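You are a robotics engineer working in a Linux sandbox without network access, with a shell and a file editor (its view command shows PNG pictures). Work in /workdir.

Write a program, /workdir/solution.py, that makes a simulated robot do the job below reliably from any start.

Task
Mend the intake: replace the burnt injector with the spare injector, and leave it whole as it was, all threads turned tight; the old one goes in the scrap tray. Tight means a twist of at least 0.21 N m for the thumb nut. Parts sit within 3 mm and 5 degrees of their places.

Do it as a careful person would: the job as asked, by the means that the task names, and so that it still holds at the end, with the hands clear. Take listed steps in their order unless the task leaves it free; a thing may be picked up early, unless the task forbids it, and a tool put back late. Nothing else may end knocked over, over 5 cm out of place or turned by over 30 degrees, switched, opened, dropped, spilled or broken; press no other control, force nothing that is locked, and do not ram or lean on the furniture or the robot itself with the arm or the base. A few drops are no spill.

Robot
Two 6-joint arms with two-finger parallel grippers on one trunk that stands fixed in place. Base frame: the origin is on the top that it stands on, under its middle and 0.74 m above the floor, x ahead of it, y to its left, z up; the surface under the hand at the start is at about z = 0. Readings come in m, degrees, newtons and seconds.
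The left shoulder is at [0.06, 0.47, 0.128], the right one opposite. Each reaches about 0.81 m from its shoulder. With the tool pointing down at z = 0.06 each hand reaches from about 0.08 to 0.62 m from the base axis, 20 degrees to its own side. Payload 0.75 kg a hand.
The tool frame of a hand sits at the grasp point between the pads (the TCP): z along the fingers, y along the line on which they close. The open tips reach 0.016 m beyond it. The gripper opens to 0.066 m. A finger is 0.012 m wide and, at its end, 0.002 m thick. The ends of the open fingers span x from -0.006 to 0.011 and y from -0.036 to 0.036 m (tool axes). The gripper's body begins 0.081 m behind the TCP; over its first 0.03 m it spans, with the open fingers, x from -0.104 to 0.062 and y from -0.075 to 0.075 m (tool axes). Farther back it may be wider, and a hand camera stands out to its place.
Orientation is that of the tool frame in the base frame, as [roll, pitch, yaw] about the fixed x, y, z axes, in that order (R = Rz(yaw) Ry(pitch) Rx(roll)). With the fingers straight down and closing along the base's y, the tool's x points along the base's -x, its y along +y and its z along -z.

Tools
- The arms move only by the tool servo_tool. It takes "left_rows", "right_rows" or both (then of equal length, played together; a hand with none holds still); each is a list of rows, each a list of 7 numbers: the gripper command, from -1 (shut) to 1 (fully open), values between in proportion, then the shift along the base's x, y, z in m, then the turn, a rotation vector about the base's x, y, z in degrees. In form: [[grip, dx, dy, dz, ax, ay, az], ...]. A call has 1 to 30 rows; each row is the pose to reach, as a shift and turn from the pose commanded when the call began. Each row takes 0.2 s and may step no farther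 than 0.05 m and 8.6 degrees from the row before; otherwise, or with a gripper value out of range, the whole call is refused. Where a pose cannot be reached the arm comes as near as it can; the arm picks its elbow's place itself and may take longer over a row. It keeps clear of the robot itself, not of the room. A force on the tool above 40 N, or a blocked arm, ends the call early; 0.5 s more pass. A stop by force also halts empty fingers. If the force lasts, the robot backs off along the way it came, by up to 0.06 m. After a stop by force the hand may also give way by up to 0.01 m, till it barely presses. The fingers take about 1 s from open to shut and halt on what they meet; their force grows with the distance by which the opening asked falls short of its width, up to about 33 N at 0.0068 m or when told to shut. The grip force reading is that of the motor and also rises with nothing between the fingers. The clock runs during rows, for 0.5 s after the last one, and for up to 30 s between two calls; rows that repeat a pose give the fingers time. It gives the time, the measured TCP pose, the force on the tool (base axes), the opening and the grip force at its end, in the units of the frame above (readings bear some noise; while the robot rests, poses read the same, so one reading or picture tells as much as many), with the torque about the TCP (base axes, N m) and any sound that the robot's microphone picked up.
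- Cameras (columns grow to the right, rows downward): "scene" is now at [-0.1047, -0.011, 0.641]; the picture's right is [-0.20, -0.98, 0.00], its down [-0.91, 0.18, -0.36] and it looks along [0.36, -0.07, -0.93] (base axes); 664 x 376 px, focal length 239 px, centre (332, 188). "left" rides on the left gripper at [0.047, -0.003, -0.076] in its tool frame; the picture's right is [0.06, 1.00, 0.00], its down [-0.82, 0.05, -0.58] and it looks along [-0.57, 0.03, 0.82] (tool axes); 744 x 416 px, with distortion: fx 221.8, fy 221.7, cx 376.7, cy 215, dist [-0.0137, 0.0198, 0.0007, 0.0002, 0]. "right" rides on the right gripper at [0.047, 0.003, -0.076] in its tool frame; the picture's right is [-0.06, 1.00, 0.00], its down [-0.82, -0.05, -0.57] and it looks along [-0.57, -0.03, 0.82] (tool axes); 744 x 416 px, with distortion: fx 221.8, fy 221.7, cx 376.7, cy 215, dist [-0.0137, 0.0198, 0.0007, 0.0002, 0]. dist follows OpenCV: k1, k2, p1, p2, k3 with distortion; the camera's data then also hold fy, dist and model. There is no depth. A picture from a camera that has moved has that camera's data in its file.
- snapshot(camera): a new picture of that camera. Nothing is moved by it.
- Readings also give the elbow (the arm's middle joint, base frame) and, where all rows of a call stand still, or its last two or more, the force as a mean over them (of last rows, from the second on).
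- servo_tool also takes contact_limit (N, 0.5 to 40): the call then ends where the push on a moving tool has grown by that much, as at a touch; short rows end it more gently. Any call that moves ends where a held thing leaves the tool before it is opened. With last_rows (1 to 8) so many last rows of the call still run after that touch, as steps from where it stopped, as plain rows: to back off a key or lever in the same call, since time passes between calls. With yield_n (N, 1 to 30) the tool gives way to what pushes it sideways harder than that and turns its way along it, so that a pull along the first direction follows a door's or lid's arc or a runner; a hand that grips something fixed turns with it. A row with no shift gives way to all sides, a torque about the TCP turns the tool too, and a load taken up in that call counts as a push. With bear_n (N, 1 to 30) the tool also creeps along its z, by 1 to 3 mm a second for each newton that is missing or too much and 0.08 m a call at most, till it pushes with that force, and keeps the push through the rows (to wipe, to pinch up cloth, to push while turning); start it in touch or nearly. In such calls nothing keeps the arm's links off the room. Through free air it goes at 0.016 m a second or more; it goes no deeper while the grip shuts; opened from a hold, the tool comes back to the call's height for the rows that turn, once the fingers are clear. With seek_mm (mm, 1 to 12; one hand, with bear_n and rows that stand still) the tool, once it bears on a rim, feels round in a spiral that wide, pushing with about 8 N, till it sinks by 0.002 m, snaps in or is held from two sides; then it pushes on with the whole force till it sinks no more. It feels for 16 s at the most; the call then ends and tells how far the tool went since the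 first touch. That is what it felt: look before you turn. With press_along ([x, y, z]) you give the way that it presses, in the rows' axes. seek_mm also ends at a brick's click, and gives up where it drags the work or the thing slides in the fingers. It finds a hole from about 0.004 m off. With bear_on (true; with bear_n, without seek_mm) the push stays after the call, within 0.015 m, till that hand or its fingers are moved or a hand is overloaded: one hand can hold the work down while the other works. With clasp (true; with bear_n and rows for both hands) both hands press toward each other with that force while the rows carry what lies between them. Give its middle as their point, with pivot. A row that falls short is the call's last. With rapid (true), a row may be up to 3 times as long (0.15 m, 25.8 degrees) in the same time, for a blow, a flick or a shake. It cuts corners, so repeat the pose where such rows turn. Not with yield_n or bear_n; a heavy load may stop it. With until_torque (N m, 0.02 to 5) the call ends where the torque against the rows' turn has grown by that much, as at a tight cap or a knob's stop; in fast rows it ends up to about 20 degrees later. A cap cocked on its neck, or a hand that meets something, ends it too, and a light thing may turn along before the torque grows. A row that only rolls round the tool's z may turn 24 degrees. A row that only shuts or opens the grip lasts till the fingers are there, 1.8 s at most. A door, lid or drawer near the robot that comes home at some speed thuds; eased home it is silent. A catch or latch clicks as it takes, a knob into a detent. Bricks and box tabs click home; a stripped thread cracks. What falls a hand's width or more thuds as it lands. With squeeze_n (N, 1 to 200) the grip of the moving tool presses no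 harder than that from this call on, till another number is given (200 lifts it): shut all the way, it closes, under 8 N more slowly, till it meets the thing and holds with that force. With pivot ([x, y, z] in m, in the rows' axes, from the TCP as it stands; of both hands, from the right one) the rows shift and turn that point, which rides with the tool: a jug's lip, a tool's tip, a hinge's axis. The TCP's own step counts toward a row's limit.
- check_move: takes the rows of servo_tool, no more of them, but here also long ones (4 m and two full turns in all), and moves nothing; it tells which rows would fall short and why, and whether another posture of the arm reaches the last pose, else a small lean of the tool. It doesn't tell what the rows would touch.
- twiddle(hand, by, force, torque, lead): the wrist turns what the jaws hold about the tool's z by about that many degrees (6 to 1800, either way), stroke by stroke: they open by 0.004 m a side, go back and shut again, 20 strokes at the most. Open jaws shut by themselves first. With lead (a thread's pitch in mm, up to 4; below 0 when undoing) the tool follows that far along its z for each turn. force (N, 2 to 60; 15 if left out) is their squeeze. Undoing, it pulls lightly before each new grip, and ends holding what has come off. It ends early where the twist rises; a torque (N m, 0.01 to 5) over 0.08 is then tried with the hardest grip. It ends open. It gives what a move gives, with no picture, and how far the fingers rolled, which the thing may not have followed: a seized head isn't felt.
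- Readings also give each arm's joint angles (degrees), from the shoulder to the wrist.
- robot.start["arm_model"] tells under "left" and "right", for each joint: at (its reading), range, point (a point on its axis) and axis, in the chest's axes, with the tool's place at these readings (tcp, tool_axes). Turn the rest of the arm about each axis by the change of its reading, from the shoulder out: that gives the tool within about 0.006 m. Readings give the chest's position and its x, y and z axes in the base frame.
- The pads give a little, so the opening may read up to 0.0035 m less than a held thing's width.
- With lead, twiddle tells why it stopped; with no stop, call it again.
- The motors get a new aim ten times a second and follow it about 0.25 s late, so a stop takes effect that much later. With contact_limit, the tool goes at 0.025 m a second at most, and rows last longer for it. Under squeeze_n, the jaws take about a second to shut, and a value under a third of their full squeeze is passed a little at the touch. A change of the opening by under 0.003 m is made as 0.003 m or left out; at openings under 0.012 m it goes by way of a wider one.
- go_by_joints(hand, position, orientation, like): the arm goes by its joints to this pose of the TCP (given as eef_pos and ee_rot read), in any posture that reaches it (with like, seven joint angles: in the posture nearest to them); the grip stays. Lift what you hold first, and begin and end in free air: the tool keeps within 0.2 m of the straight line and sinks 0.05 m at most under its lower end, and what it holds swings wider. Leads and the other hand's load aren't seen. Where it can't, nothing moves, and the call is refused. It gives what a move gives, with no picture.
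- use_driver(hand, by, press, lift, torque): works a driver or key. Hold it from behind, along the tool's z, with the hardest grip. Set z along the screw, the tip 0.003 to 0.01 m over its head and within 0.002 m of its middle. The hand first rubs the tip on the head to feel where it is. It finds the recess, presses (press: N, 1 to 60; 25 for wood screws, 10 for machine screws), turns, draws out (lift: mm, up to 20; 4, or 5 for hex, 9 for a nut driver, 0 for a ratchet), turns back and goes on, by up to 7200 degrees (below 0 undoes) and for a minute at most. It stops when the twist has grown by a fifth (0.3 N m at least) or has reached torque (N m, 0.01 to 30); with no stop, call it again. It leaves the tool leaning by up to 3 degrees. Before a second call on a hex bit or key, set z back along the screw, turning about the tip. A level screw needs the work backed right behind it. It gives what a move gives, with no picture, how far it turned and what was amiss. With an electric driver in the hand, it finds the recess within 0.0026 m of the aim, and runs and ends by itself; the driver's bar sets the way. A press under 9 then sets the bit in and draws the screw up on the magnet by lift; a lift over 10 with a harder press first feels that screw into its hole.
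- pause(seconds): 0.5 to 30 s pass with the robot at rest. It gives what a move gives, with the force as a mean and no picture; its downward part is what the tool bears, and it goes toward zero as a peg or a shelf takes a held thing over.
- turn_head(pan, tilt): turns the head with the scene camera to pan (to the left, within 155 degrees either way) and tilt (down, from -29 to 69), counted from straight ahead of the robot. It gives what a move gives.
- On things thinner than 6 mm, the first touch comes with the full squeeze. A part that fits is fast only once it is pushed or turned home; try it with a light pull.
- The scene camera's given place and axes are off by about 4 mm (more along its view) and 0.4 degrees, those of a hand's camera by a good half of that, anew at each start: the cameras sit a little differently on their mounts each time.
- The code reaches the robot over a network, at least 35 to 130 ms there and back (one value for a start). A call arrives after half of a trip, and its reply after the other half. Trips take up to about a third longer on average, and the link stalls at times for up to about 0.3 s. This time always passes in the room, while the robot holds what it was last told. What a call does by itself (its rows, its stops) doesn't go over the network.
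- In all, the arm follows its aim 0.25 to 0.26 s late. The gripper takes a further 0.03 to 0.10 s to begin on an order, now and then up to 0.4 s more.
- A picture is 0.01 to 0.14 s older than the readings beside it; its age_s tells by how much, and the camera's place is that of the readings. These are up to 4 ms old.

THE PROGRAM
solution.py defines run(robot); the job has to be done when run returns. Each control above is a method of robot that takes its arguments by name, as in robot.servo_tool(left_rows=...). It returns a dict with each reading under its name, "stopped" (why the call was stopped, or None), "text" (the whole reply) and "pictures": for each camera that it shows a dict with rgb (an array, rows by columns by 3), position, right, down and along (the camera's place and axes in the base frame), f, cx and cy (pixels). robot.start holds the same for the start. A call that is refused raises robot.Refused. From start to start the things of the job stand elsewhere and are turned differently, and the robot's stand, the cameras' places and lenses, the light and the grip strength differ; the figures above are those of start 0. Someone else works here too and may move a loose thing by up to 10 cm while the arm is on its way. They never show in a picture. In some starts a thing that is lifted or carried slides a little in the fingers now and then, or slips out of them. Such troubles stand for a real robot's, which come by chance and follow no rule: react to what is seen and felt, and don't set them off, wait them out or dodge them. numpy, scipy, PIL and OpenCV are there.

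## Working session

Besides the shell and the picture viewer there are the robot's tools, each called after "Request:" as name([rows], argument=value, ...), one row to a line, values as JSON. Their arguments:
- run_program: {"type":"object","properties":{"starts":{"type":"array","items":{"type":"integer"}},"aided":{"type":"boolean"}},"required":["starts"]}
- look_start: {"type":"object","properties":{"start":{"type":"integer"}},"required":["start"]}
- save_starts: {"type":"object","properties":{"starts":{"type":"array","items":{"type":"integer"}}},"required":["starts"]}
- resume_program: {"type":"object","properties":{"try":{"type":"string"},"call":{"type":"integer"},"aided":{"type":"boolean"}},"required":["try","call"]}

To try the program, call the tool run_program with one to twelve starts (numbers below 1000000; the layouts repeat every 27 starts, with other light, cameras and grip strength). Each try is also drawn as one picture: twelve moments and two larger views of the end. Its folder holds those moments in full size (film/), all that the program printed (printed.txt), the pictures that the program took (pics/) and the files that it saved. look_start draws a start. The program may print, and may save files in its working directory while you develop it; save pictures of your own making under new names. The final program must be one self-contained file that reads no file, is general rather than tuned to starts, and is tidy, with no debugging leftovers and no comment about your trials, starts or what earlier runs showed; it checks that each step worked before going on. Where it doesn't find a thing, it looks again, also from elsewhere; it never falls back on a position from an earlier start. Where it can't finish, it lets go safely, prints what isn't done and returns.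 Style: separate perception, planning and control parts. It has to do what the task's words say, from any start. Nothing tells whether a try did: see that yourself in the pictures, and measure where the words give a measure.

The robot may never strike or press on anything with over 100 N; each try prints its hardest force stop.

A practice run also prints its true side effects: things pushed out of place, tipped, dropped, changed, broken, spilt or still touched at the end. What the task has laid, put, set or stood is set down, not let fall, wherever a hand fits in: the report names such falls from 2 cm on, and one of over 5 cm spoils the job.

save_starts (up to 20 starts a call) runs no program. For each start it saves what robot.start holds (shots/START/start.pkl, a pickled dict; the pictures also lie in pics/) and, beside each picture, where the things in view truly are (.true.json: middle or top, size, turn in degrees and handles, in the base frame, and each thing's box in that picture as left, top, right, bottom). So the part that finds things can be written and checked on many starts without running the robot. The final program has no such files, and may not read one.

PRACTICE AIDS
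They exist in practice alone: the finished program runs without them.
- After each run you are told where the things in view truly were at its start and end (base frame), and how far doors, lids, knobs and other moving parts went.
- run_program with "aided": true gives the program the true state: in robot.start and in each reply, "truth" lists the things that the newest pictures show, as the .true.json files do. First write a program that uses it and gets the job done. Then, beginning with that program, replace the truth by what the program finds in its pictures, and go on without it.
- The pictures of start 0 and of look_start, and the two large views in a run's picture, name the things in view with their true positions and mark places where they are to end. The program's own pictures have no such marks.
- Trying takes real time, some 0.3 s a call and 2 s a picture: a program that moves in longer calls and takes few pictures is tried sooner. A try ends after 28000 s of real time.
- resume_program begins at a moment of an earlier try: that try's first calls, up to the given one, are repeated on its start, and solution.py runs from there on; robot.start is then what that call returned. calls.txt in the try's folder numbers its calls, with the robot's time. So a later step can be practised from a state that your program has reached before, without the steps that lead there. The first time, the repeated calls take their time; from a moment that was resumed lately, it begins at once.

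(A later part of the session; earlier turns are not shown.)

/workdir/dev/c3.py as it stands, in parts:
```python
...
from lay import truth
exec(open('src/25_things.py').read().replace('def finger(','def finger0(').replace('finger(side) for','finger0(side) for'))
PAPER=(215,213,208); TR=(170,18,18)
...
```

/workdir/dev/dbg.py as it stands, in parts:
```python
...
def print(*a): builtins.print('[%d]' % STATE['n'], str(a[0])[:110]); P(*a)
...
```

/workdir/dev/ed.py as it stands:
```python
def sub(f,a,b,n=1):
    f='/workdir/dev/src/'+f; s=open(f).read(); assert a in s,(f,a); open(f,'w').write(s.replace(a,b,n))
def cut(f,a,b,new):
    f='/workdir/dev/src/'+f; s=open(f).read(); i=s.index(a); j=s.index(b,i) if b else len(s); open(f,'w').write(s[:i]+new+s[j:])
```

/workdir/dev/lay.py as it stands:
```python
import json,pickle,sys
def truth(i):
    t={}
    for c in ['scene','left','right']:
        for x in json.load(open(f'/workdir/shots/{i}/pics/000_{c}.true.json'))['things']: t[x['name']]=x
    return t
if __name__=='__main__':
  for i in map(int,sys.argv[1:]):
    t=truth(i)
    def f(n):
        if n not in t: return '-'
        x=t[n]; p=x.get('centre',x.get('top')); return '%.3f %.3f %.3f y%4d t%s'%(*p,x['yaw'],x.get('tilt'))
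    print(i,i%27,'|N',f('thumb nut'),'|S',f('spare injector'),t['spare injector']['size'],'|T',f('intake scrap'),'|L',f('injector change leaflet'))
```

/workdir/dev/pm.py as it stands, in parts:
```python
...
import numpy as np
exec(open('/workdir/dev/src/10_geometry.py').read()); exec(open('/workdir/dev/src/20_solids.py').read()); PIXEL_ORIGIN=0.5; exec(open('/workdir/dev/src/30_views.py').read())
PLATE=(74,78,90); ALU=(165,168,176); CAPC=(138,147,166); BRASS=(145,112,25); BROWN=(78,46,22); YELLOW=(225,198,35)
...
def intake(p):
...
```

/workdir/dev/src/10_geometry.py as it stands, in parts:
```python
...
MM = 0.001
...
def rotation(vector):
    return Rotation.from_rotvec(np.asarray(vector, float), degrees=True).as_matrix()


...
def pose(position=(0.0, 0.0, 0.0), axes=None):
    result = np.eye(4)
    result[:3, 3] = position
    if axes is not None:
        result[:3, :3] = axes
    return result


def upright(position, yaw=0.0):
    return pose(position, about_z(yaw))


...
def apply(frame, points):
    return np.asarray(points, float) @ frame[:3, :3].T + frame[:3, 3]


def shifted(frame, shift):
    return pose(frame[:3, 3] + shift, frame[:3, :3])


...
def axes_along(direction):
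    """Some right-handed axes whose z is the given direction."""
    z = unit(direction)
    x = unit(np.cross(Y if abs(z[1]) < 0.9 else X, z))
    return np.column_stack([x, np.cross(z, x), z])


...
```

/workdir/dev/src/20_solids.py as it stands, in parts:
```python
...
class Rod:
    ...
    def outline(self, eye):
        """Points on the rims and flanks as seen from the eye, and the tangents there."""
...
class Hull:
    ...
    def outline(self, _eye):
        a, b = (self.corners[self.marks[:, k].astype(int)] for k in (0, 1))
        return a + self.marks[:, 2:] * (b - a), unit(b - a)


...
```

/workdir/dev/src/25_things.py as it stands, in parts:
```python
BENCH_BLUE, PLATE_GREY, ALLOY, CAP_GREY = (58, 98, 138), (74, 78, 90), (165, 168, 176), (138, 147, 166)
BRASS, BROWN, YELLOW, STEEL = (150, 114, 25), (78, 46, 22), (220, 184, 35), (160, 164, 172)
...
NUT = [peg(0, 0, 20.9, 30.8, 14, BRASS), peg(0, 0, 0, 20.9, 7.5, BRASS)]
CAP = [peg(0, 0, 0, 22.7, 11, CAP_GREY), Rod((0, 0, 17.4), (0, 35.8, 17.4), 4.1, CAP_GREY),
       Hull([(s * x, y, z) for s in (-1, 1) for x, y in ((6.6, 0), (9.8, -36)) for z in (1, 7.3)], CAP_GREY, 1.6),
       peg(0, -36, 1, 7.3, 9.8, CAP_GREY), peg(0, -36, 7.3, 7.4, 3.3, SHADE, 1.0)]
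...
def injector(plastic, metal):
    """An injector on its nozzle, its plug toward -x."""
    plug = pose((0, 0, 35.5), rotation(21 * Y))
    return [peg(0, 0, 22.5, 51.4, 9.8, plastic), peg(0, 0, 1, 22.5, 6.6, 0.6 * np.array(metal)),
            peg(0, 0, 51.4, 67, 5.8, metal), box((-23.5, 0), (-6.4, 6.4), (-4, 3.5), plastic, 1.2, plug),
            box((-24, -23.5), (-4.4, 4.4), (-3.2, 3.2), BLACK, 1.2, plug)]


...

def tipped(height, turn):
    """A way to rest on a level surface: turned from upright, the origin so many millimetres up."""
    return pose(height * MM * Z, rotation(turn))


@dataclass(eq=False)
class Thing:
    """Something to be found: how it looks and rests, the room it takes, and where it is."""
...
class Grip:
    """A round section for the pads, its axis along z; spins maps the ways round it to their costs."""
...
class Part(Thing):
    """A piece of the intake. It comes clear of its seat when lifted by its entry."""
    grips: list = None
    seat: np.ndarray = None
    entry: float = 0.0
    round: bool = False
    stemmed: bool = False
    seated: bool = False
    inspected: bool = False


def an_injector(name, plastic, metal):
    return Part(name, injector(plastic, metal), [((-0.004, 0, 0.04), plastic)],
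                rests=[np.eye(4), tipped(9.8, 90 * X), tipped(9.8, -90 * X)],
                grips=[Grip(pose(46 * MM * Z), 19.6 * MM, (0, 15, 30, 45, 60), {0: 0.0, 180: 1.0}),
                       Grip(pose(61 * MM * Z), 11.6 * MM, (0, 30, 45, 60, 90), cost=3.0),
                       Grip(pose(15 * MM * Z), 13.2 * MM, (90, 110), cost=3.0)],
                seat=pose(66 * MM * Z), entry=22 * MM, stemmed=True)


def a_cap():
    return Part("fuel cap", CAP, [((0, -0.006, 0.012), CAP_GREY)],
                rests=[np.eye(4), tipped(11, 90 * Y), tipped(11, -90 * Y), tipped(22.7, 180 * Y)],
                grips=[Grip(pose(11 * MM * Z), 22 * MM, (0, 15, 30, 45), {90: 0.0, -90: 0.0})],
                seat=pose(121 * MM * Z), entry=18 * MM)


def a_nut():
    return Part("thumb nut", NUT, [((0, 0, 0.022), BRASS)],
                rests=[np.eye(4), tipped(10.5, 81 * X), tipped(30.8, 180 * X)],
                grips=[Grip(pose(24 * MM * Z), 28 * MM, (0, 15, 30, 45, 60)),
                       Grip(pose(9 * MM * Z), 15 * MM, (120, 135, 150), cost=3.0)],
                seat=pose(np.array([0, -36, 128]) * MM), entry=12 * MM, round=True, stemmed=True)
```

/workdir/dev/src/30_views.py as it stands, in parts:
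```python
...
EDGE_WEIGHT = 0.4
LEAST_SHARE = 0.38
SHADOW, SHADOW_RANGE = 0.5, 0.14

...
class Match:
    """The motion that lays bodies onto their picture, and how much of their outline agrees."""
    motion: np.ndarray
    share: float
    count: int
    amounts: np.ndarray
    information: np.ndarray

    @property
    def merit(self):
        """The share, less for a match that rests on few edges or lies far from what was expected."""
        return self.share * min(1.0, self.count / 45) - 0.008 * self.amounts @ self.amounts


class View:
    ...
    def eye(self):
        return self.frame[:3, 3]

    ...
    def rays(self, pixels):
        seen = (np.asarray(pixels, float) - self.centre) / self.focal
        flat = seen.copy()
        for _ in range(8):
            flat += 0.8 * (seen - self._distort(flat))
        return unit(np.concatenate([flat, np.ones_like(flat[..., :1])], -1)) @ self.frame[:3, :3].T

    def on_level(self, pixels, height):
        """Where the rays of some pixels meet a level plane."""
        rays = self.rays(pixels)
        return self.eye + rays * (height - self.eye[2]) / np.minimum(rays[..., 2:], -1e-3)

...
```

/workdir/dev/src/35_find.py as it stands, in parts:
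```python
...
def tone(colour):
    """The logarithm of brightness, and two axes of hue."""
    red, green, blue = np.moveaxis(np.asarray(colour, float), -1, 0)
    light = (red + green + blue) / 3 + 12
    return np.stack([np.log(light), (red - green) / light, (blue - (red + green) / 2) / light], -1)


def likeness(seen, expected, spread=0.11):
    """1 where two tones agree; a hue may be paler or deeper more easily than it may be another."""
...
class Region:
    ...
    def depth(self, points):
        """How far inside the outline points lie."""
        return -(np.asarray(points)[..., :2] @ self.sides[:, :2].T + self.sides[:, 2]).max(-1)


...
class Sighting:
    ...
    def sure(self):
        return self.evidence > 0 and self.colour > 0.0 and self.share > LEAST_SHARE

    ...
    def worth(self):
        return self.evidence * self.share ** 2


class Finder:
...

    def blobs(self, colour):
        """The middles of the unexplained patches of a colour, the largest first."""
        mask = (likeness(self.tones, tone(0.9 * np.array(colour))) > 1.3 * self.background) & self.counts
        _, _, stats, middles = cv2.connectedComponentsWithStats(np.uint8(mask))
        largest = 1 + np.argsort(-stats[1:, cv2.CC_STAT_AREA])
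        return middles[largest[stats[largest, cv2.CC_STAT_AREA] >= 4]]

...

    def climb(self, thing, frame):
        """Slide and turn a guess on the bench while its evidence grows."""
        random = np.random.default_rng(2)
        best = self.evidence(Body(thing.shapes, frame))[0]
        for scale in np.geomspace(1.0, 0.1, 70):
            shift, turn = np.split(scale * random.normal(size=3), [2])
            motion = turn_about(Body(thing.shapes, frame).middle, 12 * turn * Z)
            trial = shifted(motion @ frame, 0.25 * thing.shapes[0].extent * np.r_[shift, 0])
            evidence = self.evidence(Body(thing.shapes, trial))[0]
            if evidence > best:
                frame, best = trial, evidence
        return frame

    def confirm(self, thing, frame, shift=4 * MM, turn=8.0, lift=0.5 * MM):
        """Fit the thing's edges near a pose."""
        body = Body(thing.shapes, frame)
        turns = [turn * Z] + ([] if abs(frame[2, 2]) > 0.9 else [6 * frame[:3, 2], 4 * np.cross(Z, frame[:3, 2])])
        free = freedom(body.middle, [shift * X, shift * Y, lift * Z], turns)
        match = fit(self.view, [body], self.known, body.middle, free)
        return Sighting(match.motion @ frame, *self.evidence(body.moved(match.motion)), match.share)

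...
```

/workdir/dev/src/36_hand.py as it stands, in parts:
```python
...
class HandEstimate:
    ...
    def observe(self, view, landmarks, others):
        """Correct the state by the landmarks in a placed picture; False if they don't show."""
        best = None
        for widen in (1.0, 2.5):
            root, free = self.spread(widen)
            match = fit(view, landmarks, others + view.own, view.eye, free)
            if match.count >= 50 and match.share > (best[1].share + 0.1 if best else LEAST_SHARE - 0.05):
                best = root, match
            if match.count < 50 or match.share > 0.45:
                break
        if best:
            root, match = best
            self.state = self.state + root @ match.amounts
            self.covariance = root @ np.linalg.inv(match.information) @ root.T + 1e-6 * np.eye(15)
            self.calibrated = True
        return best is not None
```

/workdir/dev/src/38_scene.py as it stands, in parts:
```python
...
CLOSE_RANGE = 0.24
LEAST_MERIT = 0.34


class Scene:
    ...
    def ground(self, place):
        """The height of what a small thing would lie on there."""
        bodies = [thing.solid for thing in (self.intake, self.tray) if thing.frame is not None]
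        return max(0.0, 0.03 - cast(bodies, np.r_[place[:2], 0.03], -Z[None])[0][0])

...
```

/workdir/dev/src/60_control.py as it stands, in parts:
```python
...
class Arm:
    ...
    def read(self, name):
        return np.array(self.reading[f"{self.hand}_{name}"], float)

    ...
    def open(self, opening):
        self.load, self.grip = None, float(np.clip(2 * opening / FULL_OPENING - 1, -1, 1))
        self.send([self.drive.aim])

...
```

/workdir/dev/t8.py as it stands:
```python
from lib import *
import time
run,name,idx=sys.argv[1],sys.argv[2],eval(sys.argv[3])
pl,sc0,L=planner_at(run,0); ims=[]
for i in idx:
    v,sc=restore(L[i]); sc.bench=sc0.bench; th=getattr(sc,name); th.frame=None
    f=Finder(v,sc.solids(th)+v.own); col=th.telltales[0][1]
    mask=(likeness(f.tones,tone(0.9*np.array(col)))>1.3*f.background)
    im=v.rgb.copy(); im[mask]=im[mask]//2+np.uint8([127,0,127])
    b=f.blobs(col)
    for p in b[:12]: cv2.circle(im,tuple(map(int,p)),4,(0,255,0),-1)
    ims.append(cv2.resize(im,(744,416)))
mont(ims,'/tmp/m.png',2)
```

View /tmp/m.png

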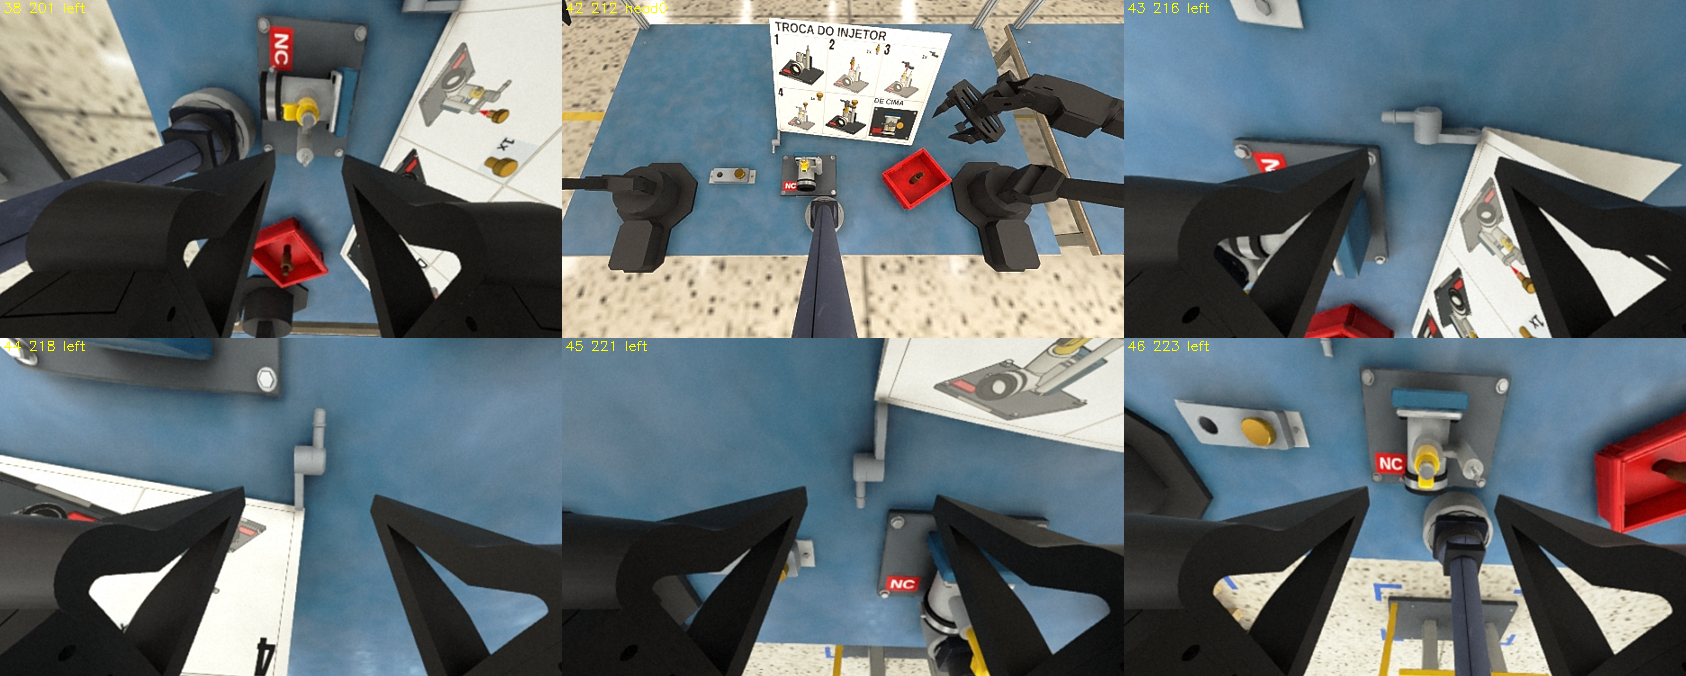

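```bash
cd /workdir/dev; sed -i 's/planner_at(run,0)/planner_at(run,6)/' t8.py; python3 t8.py 023_start7 cap '[43,44,45,38]'
```

```text
(no output)
```

View /tmp/m.png

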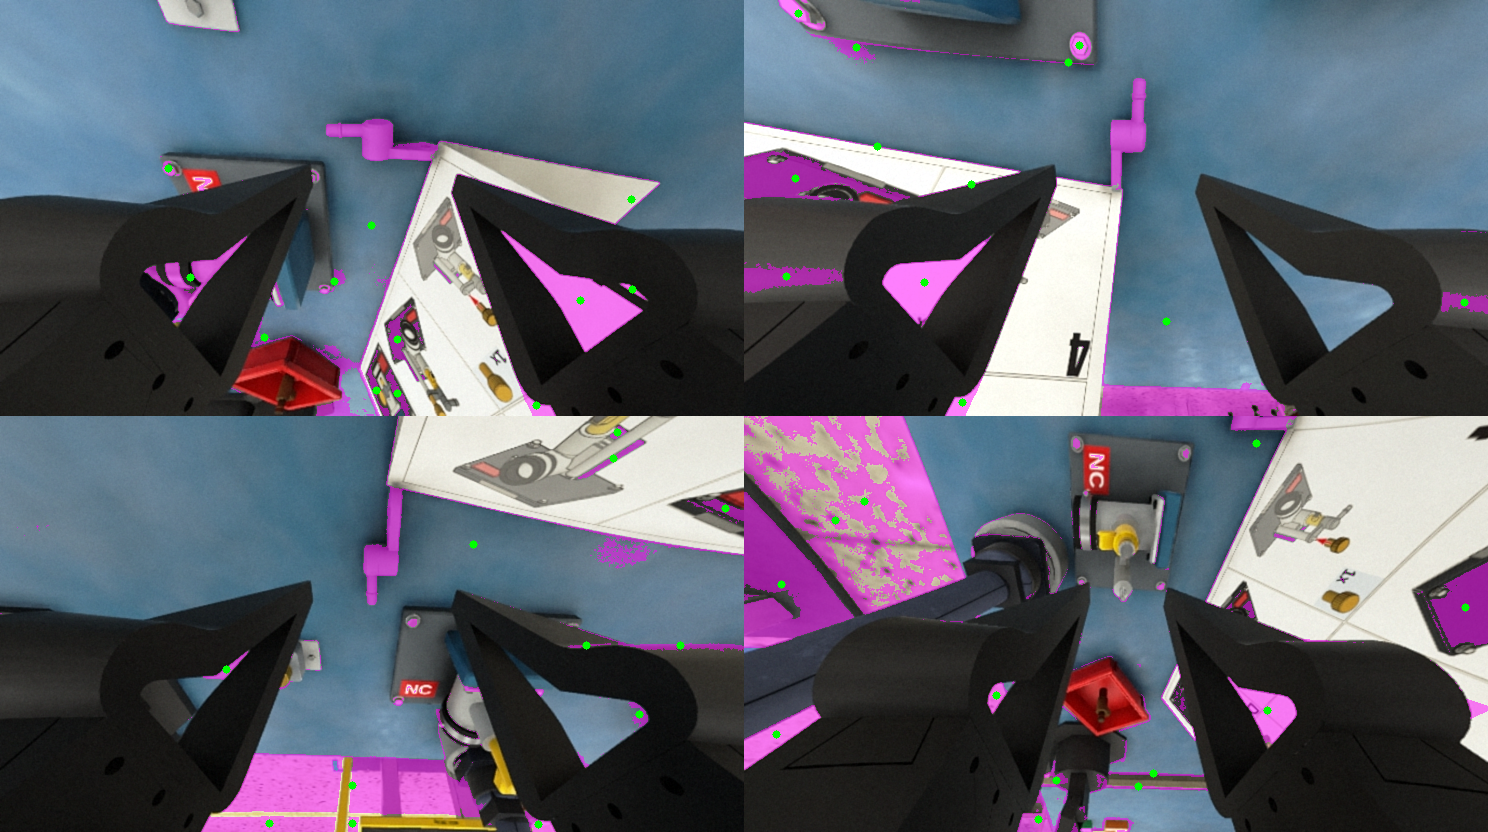

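```bash
cd /workdir/dev; cat tf.py | head -50; cat tfa.sh
```

```text
import sys,pickle,time,glob,os
for f in sorted(glob.glob('/workdir/dev/src/[1-3]*.py')): exec(open(f).read())
from lay import truth
np.set_printoptions(suppress=True,precision=1,linewidth=200)
def err(s,T,sym=360):
    if s is None: return 'NONE'
    if T is None: return '? %s %.0f c%.2f s%.2f'%(s.frame[:2,3]*1000,heading(s.frame[:,0]),s.colour,s.share)
    d=norm((s.frame[:3,3]-T[:3,3])[:2])*1000; a=(heading(s.frame[:,0])-heading(T[:,0])+sym/2)%sym-sym/2
    return '%5.1f %5.1f c%.2f s%.2f%s'%(d,a,s.colour,s.share,' !!' if d>15 or abs(a)>25 else '')
for i in map(int,sys.argv[1:]):
    t0=time.time(); st=pickle.load(open(f'/workdir/shots/{i}/start.pkl','rb')); t=truth(i); v=View(st['pictures']['scene'])
    n=t['thumb nut']; F=upright([*n['centre'][:2],0],n['yaw']+90)@pose((0,.036,0)); T=t['intake scrap']; L=t.get('injector change leaflet'); S=t['spare injector']
    known=[Body(MAST,np.eye(4)),Body(ARM_FOOT,pose((.06,.47,0))),Body(ARM_FOOT,pose((.06,-.47,0)))]
    tray=Thing('tray',TRAY,[((0,0,.03),RED)]); intake=Thing('intake',INTAKE,[((-.032,.046,.012),RED),((0,-.036,.157),BRASS)])
    leaf=Thing('l',LEAFLET,[((x,y,z),PAPER) for x in (-.1,0,.1) for y,z in ((-.05,.08),(.03,0))]); sp=Thing('s',injector(YELLOW,(140,140,140)),[((-.004,0,.04),YELLOW)],[np.eye(4),tipped(9.8,90*X),tipped(9.8,-90*X)])
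    out=[]; R=Region(Finder(v,known).bench_places()); G=lambda p:0.
    s=Finder(v,known).find(tray,R,G); out.append(err(s,upright([*T['top'][:2],0],T['yaw']),180))
    if s: known.append(Body(TRAY,s.frame))
    s=Finder(v,known).find(intake,R,G); out.append(err(s,F))
    if s: known+=[Body(INTAKE,s.frame),Body(NUT,s.frame@pose((0,-.036,.128))),Body(CAP,s.frame@pose((0,0,.121)))]
    f=Finder(v,known); f.keep_to(R); s=f.find(leaf,R,G); out.append(err(s,L and upright([*L['centre'][:2],0],L['yaw'])))
    if s: known.append(Body(LEAFLET,s.frame))
    s=Finder(v,known).find(sp,R,G); out.append(err(s,upright([*S['centre'][:2],0],S['yaw']+90)@pose((.007,0,0)))+(' lying' if s and s.frame[2,2]<.5 else ''))
    print('%3d'%i,' | '.join(out),'%.0fs'%(time.time()-t0),flush=True)
export OMP_NUM_THREADS=1 OPENBLAS_NUM_THREADS=1; (python3 tf.py $(seq 0 17) > /tmp/a.txt 2>&1 &  python3 tf.py $(seq 18 27) 30 32 33 37 40 50 51 77 104 > /tmp/b.txt 2>&1; wait); cat /tmp/a.txt /tmp/b.txt
```

```bash
cd /workdir/dev; python3 - <<'EOF'
from ed import *
cut('35_find.py',"    def blobs(self","    def climb(",'''    def blobs(self, colour, region):
        """The middles of the unexplained patches of a colour over a region, the largest first."""
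        hidden = self.view.eye[2] + np.nan_to_num(self.depth, posinf=9.0) * self.rays[..., 2] > 0.05
        mask = (likeness(self.tones, tone(0.9 * np.array(colour))) > 1.3 * self.background) & self.counts & ~hidden
        mask &= region.depth(self.view.on_level(self.grid, 0.0)) > -0.05
        mask = cv2.morphologyEx(np.uint8(mask), cv2.MORPH_OPEN, np.ones((3, 3)))
        _, labels, stats, _ = cv2.connectedComponentsWithStats(mask)
        weights = cv2.distanceTransform(mask, cv2.DIST_L2, 3) ** 2
        return np.reshape([np.average(self.grid[labels == k], axis=0, weights=weights[labels == k])
                           for k in 1 + np.argsort(-stats[1:, cv2.CC_STAT_AREA])[:20]], (-1, 2))

    def guesses(self, thing, region, ground):
        """Poses that put a telltale of the thing on a blob of its colour."""
        for point, colour in thing.telltales:
            blobs = self.blobs(colour, region)
            for rest in thing.rests:
                height = apply(rest, point)[2]
                for blob in blobs[region.depth(self.view.on_level(blobs, height)) > 0][:7]:
                    place = self.view.on_level(blob, height + ground(self.view.on_level(blob, height)))
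                    for yaw in range(0, 360, 20):
                        turned = upright((0, 0, 0), yaw) @ rest
                        yield shifted(turned, place - apply(turned, point))

''')
sub('35_find.py',"    share: float\n","    merit: float\n")
sub('35_find.py',"self.colour > 0.0 and self.share > LEAST_SHARE","self.colour > 0.0 and self.merit > LEAST_MERIT")
sub('35_find.py',"self.evidence * self.share ** 2","self.evidence * self.merit ** 2")
sub('35_find.py',"match.motion)), match.share)","match.motion)), match.merit)")
sub('38_scene.py',"LEAST_MERIT = 0.34\n","")
sub('30_views.py',"LEAST_SHARE = 0.38\n","LEAST_MERIT = 0.34\n")
sub('36_hand.py',"LEAST_SHARE - 0.05","LEAST_MERIT")
cut('25_things.py',"def tipped(","@dataclass(eq=False)\nclass Thing",'''def tipped(shapes, turn):
    """The pose in which some shapes, turned from upright, just touch a level surface."""
    axes = rotation(turn)
    lowest = min((shape.outline(Z)[0] @ axes[2]).min() for shape in shapes)
    return pose(-lowest * Z, axes)


''')
sub('25_things.py','''    """A piece of the intake. It comes clear of its seat when lifted by its entry."""
    grips: list = None
''','''    """A piece of the intake. It comes clear of its seat when lifted by its entry.

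    Its tumbles are pairs of poses: let go in the first, it tips over into the second.
    """
    grips: list = None
    tumbles: list = field(default_factory=list)
''')
cut('25_things.py',"def an_injector(","",'''def an_injector(name, plastic, metal):
    shapes = injector(plastic, metal)
    return Part(name, shapes, [((-0.002, 0, 0.039), plastic)],
                rests=[np.eye(4), tipped(shapes, 90 * X), tipped(shapes, -90 * X)],
                grips=[Grip(pose(46 * MM * Z), 19.6 * MM, (0, 15, 30, 45, 60), {0: 0.0, 180: 1.0}),
                       Grip(pose(61 * MM * Z), 11.6 * MM, (0, 30, 45, 60, 90), cost=3.0),
                       Grip(pose(15 * MM * Z), 14.5 * MM, (90, 110), cost=3.0)],
                seat=pose(66 * MM * Z), entry=22 * MM, stemmed=True)


def a_cap():
    tumbles = [(tipped(CAP, tilt * side * Y), tipped(CAP, outcome * side * Y))
               for side in (-1, 1) for tilt, outcome in ((15, 0), (30, 0), (110, 90))]
    return Part("fuel cap", CAP, [((0, -0.003, 0.012), CAP_GREY)],
                rests=[np.eye(4), *(tipped(CAP, turn) for turn in (90 * Y, -90 * Y, 155 * X, 180 * X))],
                grips=[Grip(pose(11 * MM * Z), 22 * MM, (0, 15, 30, 45), {90: 0.0, -90: 0.0}),
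                       Grip(pose(13 * MM * Z), 22 * MM, (75, 90, 105, 120, 135, 150, 180), {90: 2.0, -90: 2.0}),
                       Grip(pose(np.array([0, 23, 17.4]) * MM, axes_along(Y)), 9 * MM, (65, 90, 115), cost=4.0)],
                tumbles=tumbles + [(tipped(CAP, tilt * X), np.eye(4)) for tilt in (35, 50)],
                seat=pose(121 * MM * Z), entry=18 * MM)


def a_nut():
    return Part("thumb nut", NUT, [((0, 0, 0.022), BRASS)],
                rests=[np.eye(4), tipped(NUT, 73 * X), tipped(NUT, 90 * X), tipped(NUT, 180 * X)],
                grips=[Grip(pose(24 * MM * Z), 28 * MM, (0, 15, 30, 45, 60, 90)),
                       Grip(pose(9 * MM * Z), 15 * MM, (90, 120, 135, 150, 180), cost=3.0)],
                seat=pose(np.array([0, -36, 128]) * MM), entry=12 * MM, round=True, stemmed=True)
''')
s=open('tf.py').read()
s=s.replace("s.share","s.merit").replace("sp=Thing('s',injector(YELLOW,(140,140,140)),[((-.004,0,.04),YELLOW)],[np.eye(4),tipped(9.8,90*X),tipped(9.8,-90*X)])","sp=an_injector('s',YELLOW,(140,140,140))")
open('tf.py','w').write(s)
EOF
python3 - <<'EOF'
import sys; sys.path.insert(0,'/workdir/dev')
from lib import *
for p in (a_cap(),a_nut(),an_injector('a',BROWN,BROWN)):
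    print([round(r[2,3]*1000,1) for r in p.rests])
for t in (150,155,160): 
    f=tipped(CAP,t*X); print(t,[round(apply(f,s.outline(Z)[0])[:,2].min()*1000,1) for s in CAP])
EOF
sh tfa.sh | awk '{print}' | cut -c1-130
```

```text
[np.float64(0.0), np.float64(11.0), np.float64(11.0), np.float64(26.0), np.float64(22.7)]
[np.float64(0.0), np.float64(7.3), np.float64(14.0), np.float64(30.8)]
[np.float64(0.0), np.float64(9.8), np.float64(9.8)]
150 [np.float64(4.1), np.float64(10.6), np.float64(4.9), np.float64(0.0), np.float64(3.1)]
155 [np.float64(0.7), np.float64(6.5), np.float64(4.1), np.float64(0.0), np.float64(2.6)]
160 [np.float64(0.0), np.float64(4.9), np.float64(5.9), np.float64(2.6), np.float64(4.7)]
  0   3.5  -0.2 c1.11 s0.91 |   2.5  -0.3 c0.70 s0.66 |   4.1  -0.5 c0.95 s0.84 |   1.7  -0.7 c0.87 s0.85 9s
  1   1.6  -0.3 c1.06 s0.81 |   0.8  -0.1 c0.82 s0.70 |   2.4  -0.2 c0.86 s0.69 |   1.5   0.2 c0.90 s0.80 10s
  2   7.1  -0.1 c1.12 s0.89 |   6.7  -0.1 c0.75 s0.62 |   7.6  -0.3 c0.93 s0.88 |   6.1  -4.0 c0.79 s0.68 10s
  3   8.1   0.3 c0.91 s0.95 |   8.7  -0.1 c0.65 s0.56 |   8.8   0.0 c0.65 s0.81 |  15.8  52.4 c0.51 s0.43 !! 7s
  4   4.7  -0.2 c1.14 s0.75 |   2.8  -0.2 c0.84 s0.68 |   4.3  -0.5 c0.95 s0.90 |   2.4  -4.3 c0.89 s0.75 9s
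  5   5.2  -0.1 c0.97 s0.96 |   5.4  -0.0 c0.69 s0.67 |   4.9  -0.2 c0.61 s0.88 |   6.6  -4.3 c0.85 s0.64 8s
  6   5.2  -0.3 c1.11 s0.76 |   3.5  -0.3 c0.70 s0.55 |   4.9  -0.6 c0.87 s0.77 |   1.3  14.3 c0.83 s0.63 9s
  7   2.5  -0.1 c1.16 s0.93 |   1.1   0.1 c0.68 s0.71 |   2.3  -0.0 c0.95 s0.89 |   0.4   0.1 c0.81 s0.79 11s
  8  10.0  -0.1 c1.15 s0.90 |  10.0  -0.2 c0.74 s0.65 |  10.8  -0.0 c0.98 s0.73 |  10.0  -0.6 c0.98 s0.82 13s
  9  10.3  -0.1 c1.11 s0.77 |   8.1   0.1 c0.78 s0.69 |   8.9  -0.4 c0.97 s0.94 |   8.7   0.9 c0.73 s0.74 12s
 10   5.9   0.1 c1.08 s0.90 |   6.8   0.9 c0.62 s0.61 | ? [-198.3   78.5] 88 c1.03 s0.60 |   9.2   2.2 c0.59 s0.69 10s
 11   3.8  -0.1 c1.08 s0.81 |   0.9  -0.4 c0.73 s0.63 |   2.0  -0.5 c0.95 s0.90 |   2.0  -3.1 c0.73 s0.75 12s
 12   7.7  -0.5 c0.99 s0.70 |   2.8  -0.3 c0.60 s0.61 |   3.0  -1.2 c0.75 s0.52 |   3.0   0.2 c0.86 s0.71 11s
 13   5.8  -0.6 c1.05 s0.90 |   5.6   0.1 c0.63 s0.67 | NONE |   5.3  -2.5 c0.67 s0.76 9s
 14   8.0   0.3 c1.14 s0.77 |   8.1   0.0 c0.75 s0.66 |   9.0   0.3 c1.06 s0.72 | NONE 12s
 15   4.4   0.3 c1.04 s0.82 |   4.0   0.2 c0.74 s0.69 |   3.4   1.0 c0.92 s0.73 |   5.2  -0.3 c0.74 s0.68 12s
 16   5.2  -0.2 c1.12 s0.93 |   3.0  -0.4 c0.76 s0.66 | ? [405.3  28.5] -106 c1.00 s0.83 | NONE 9s
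 17   3.4   0.1 c1.07 s0.91 |   0.8   0.2 c0.74 s0.70 |   2.3   0.9 c0.82 s0.56 |   1.1 -15.4 c0.56 s0.69 9s
 18  10.2  -0.1 c1.13 s0.92 |   9.1  -0.2 c0.81 s0.70 |  10.4   0.0 c0.96 s0.91 |   8.6  -1.7 c0.77 s0.82 9s
 19   1.5  -0.6 c1.16 s0.76 |   1.5   0.0 c0.71 s0.64 |   1.3  -0.1 c0.92 s0.88 |   1.1   0.8 c0.81 s0.66 8s
 20   8.3  -0.4 c1.12 s0.95 |   7.2  -0.1 c0.78 s0.65 |   6.9  -0.3 c0.76 s0.77 |   6.9   1.7 c0.90 s0.82 9s
 21   2.8   0.2 c1.16 s0.88 |   1.3  -0.0 c0.79 s0.64 |   2.2   0.2 c0.93 s0.77 |   1.2  -1.7 c0.96 s0.78 9s
 22   8.4   0.2 c1.11 s0.92 |   8.5  -0.2 c0.71 s0.63 |   8.4  -0.5 c0.91 s0.69 |   8.2   3.5 c0.81 s0.73 9s
 23   8.5   0.3 c1.14 s0.96 |   8.9  -0.2 c0.74 s0.65 | ? [381.2 -16.7] -109 c1.00 s0.94 |  31.0 -90.7 c1.00 s0.68 !! lying 8s
 24   5.4  -0.2 c1.12 s0.81 |   3.0  -0.3 c0.71 s0.60 | ? [431.3  -0.5] -80 c1.00 s0.67 |   4.5   2.8 c0.88 s0.66 9s
 25  14.1  -0.3 c1.05 s0.76 |  10.4  -0.2 c0.72 s0.63 |  10.6  -1.0 c1.01 s0.80 |  10.0   4.8 c0.70 s0.72 9s
 26   3.5  -0.2 c1.02 s0.77 |   3.9  -0.1 c0.76 s0.62 |   3.2   0.6 c0.91 s0.84 |   3.6  -3.8 c0.81 s0.78 11s
 27   1.7  -0.2 c1.13 s0.94 |   2.7  -0.2 c0.77 s0.69 |   3.3  -0.3 c0.97 s0.91 |   3.1   1.2 c0.90 s0.79 12s
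 30   6.3   0.4 c0.95 s0.93 |   4.0   0.1 c0.70 s0.68 |   4.1   0.3 c0.61 s0.61 |   6.2  29.9 c0.28 s0.39 !! 10s
 32   3.9   0.0 c0.94 s0.98 |   5.2   0.1 c0.67 s0.57 |   6.2  -0.1 c0.52 s0.89 |   5.3   4.4 c0.86 s0.68 10s
 33   4.2  -0.2 c1.13 s0.86 |   3.2  -0.2 c0.79 s0.61 |   3.2  -0.4 c1.00 s0.85 |  29.3  32.6 c0.69 s0.49 !! lying 10s
 37   4.8  -0.2 c1.01 s0.87 |   1.7   0.3 c0.69 s0.67 | ? [-203.2   74.6] 87 c0.92 s0.75 |   1.6  -3.9 c0.57 s0.77 9s
 40   6.4  -0.6 c1.11 s0.86 |   7.3   0.3 c0.65 s0.62 | NONE |   7.1  -2.2 c0.74 s0.79 10s
 50   9.3   0.5 c1.10 s0.82 |   4.0  -0.3 c0.72 s0.63 | ? [375.2 -15.9] -110 c1.01 s0.74 |  31.0 -91.1 c1.07 s0.68 !! lying 12s
 51   6.3  -0.1 c1.09 s0.85 |   2.8  -0.2 c0.70 s0.62 | ? [429.3   1.4] -79 c1.01 s0.70 | NONE 11s
 77   2.8   0.4 c1.16 s0.93 |   3.9  -0.2 c0.71 s0.54 | ? [379.3 -23.5] -109 c1.02 s0.64 |  28.3 -90.3 c1.08 s0.68 !! lying 10s
104   4.4   0.2 c1.15 s0.96 |   4.9  -0.3 c0.79 s0.73 | ? [377.6 -19.3] -109 c0.98 s0.96 |  29.8 -92.6 c1.03 s0.66 !! lying 9s
```

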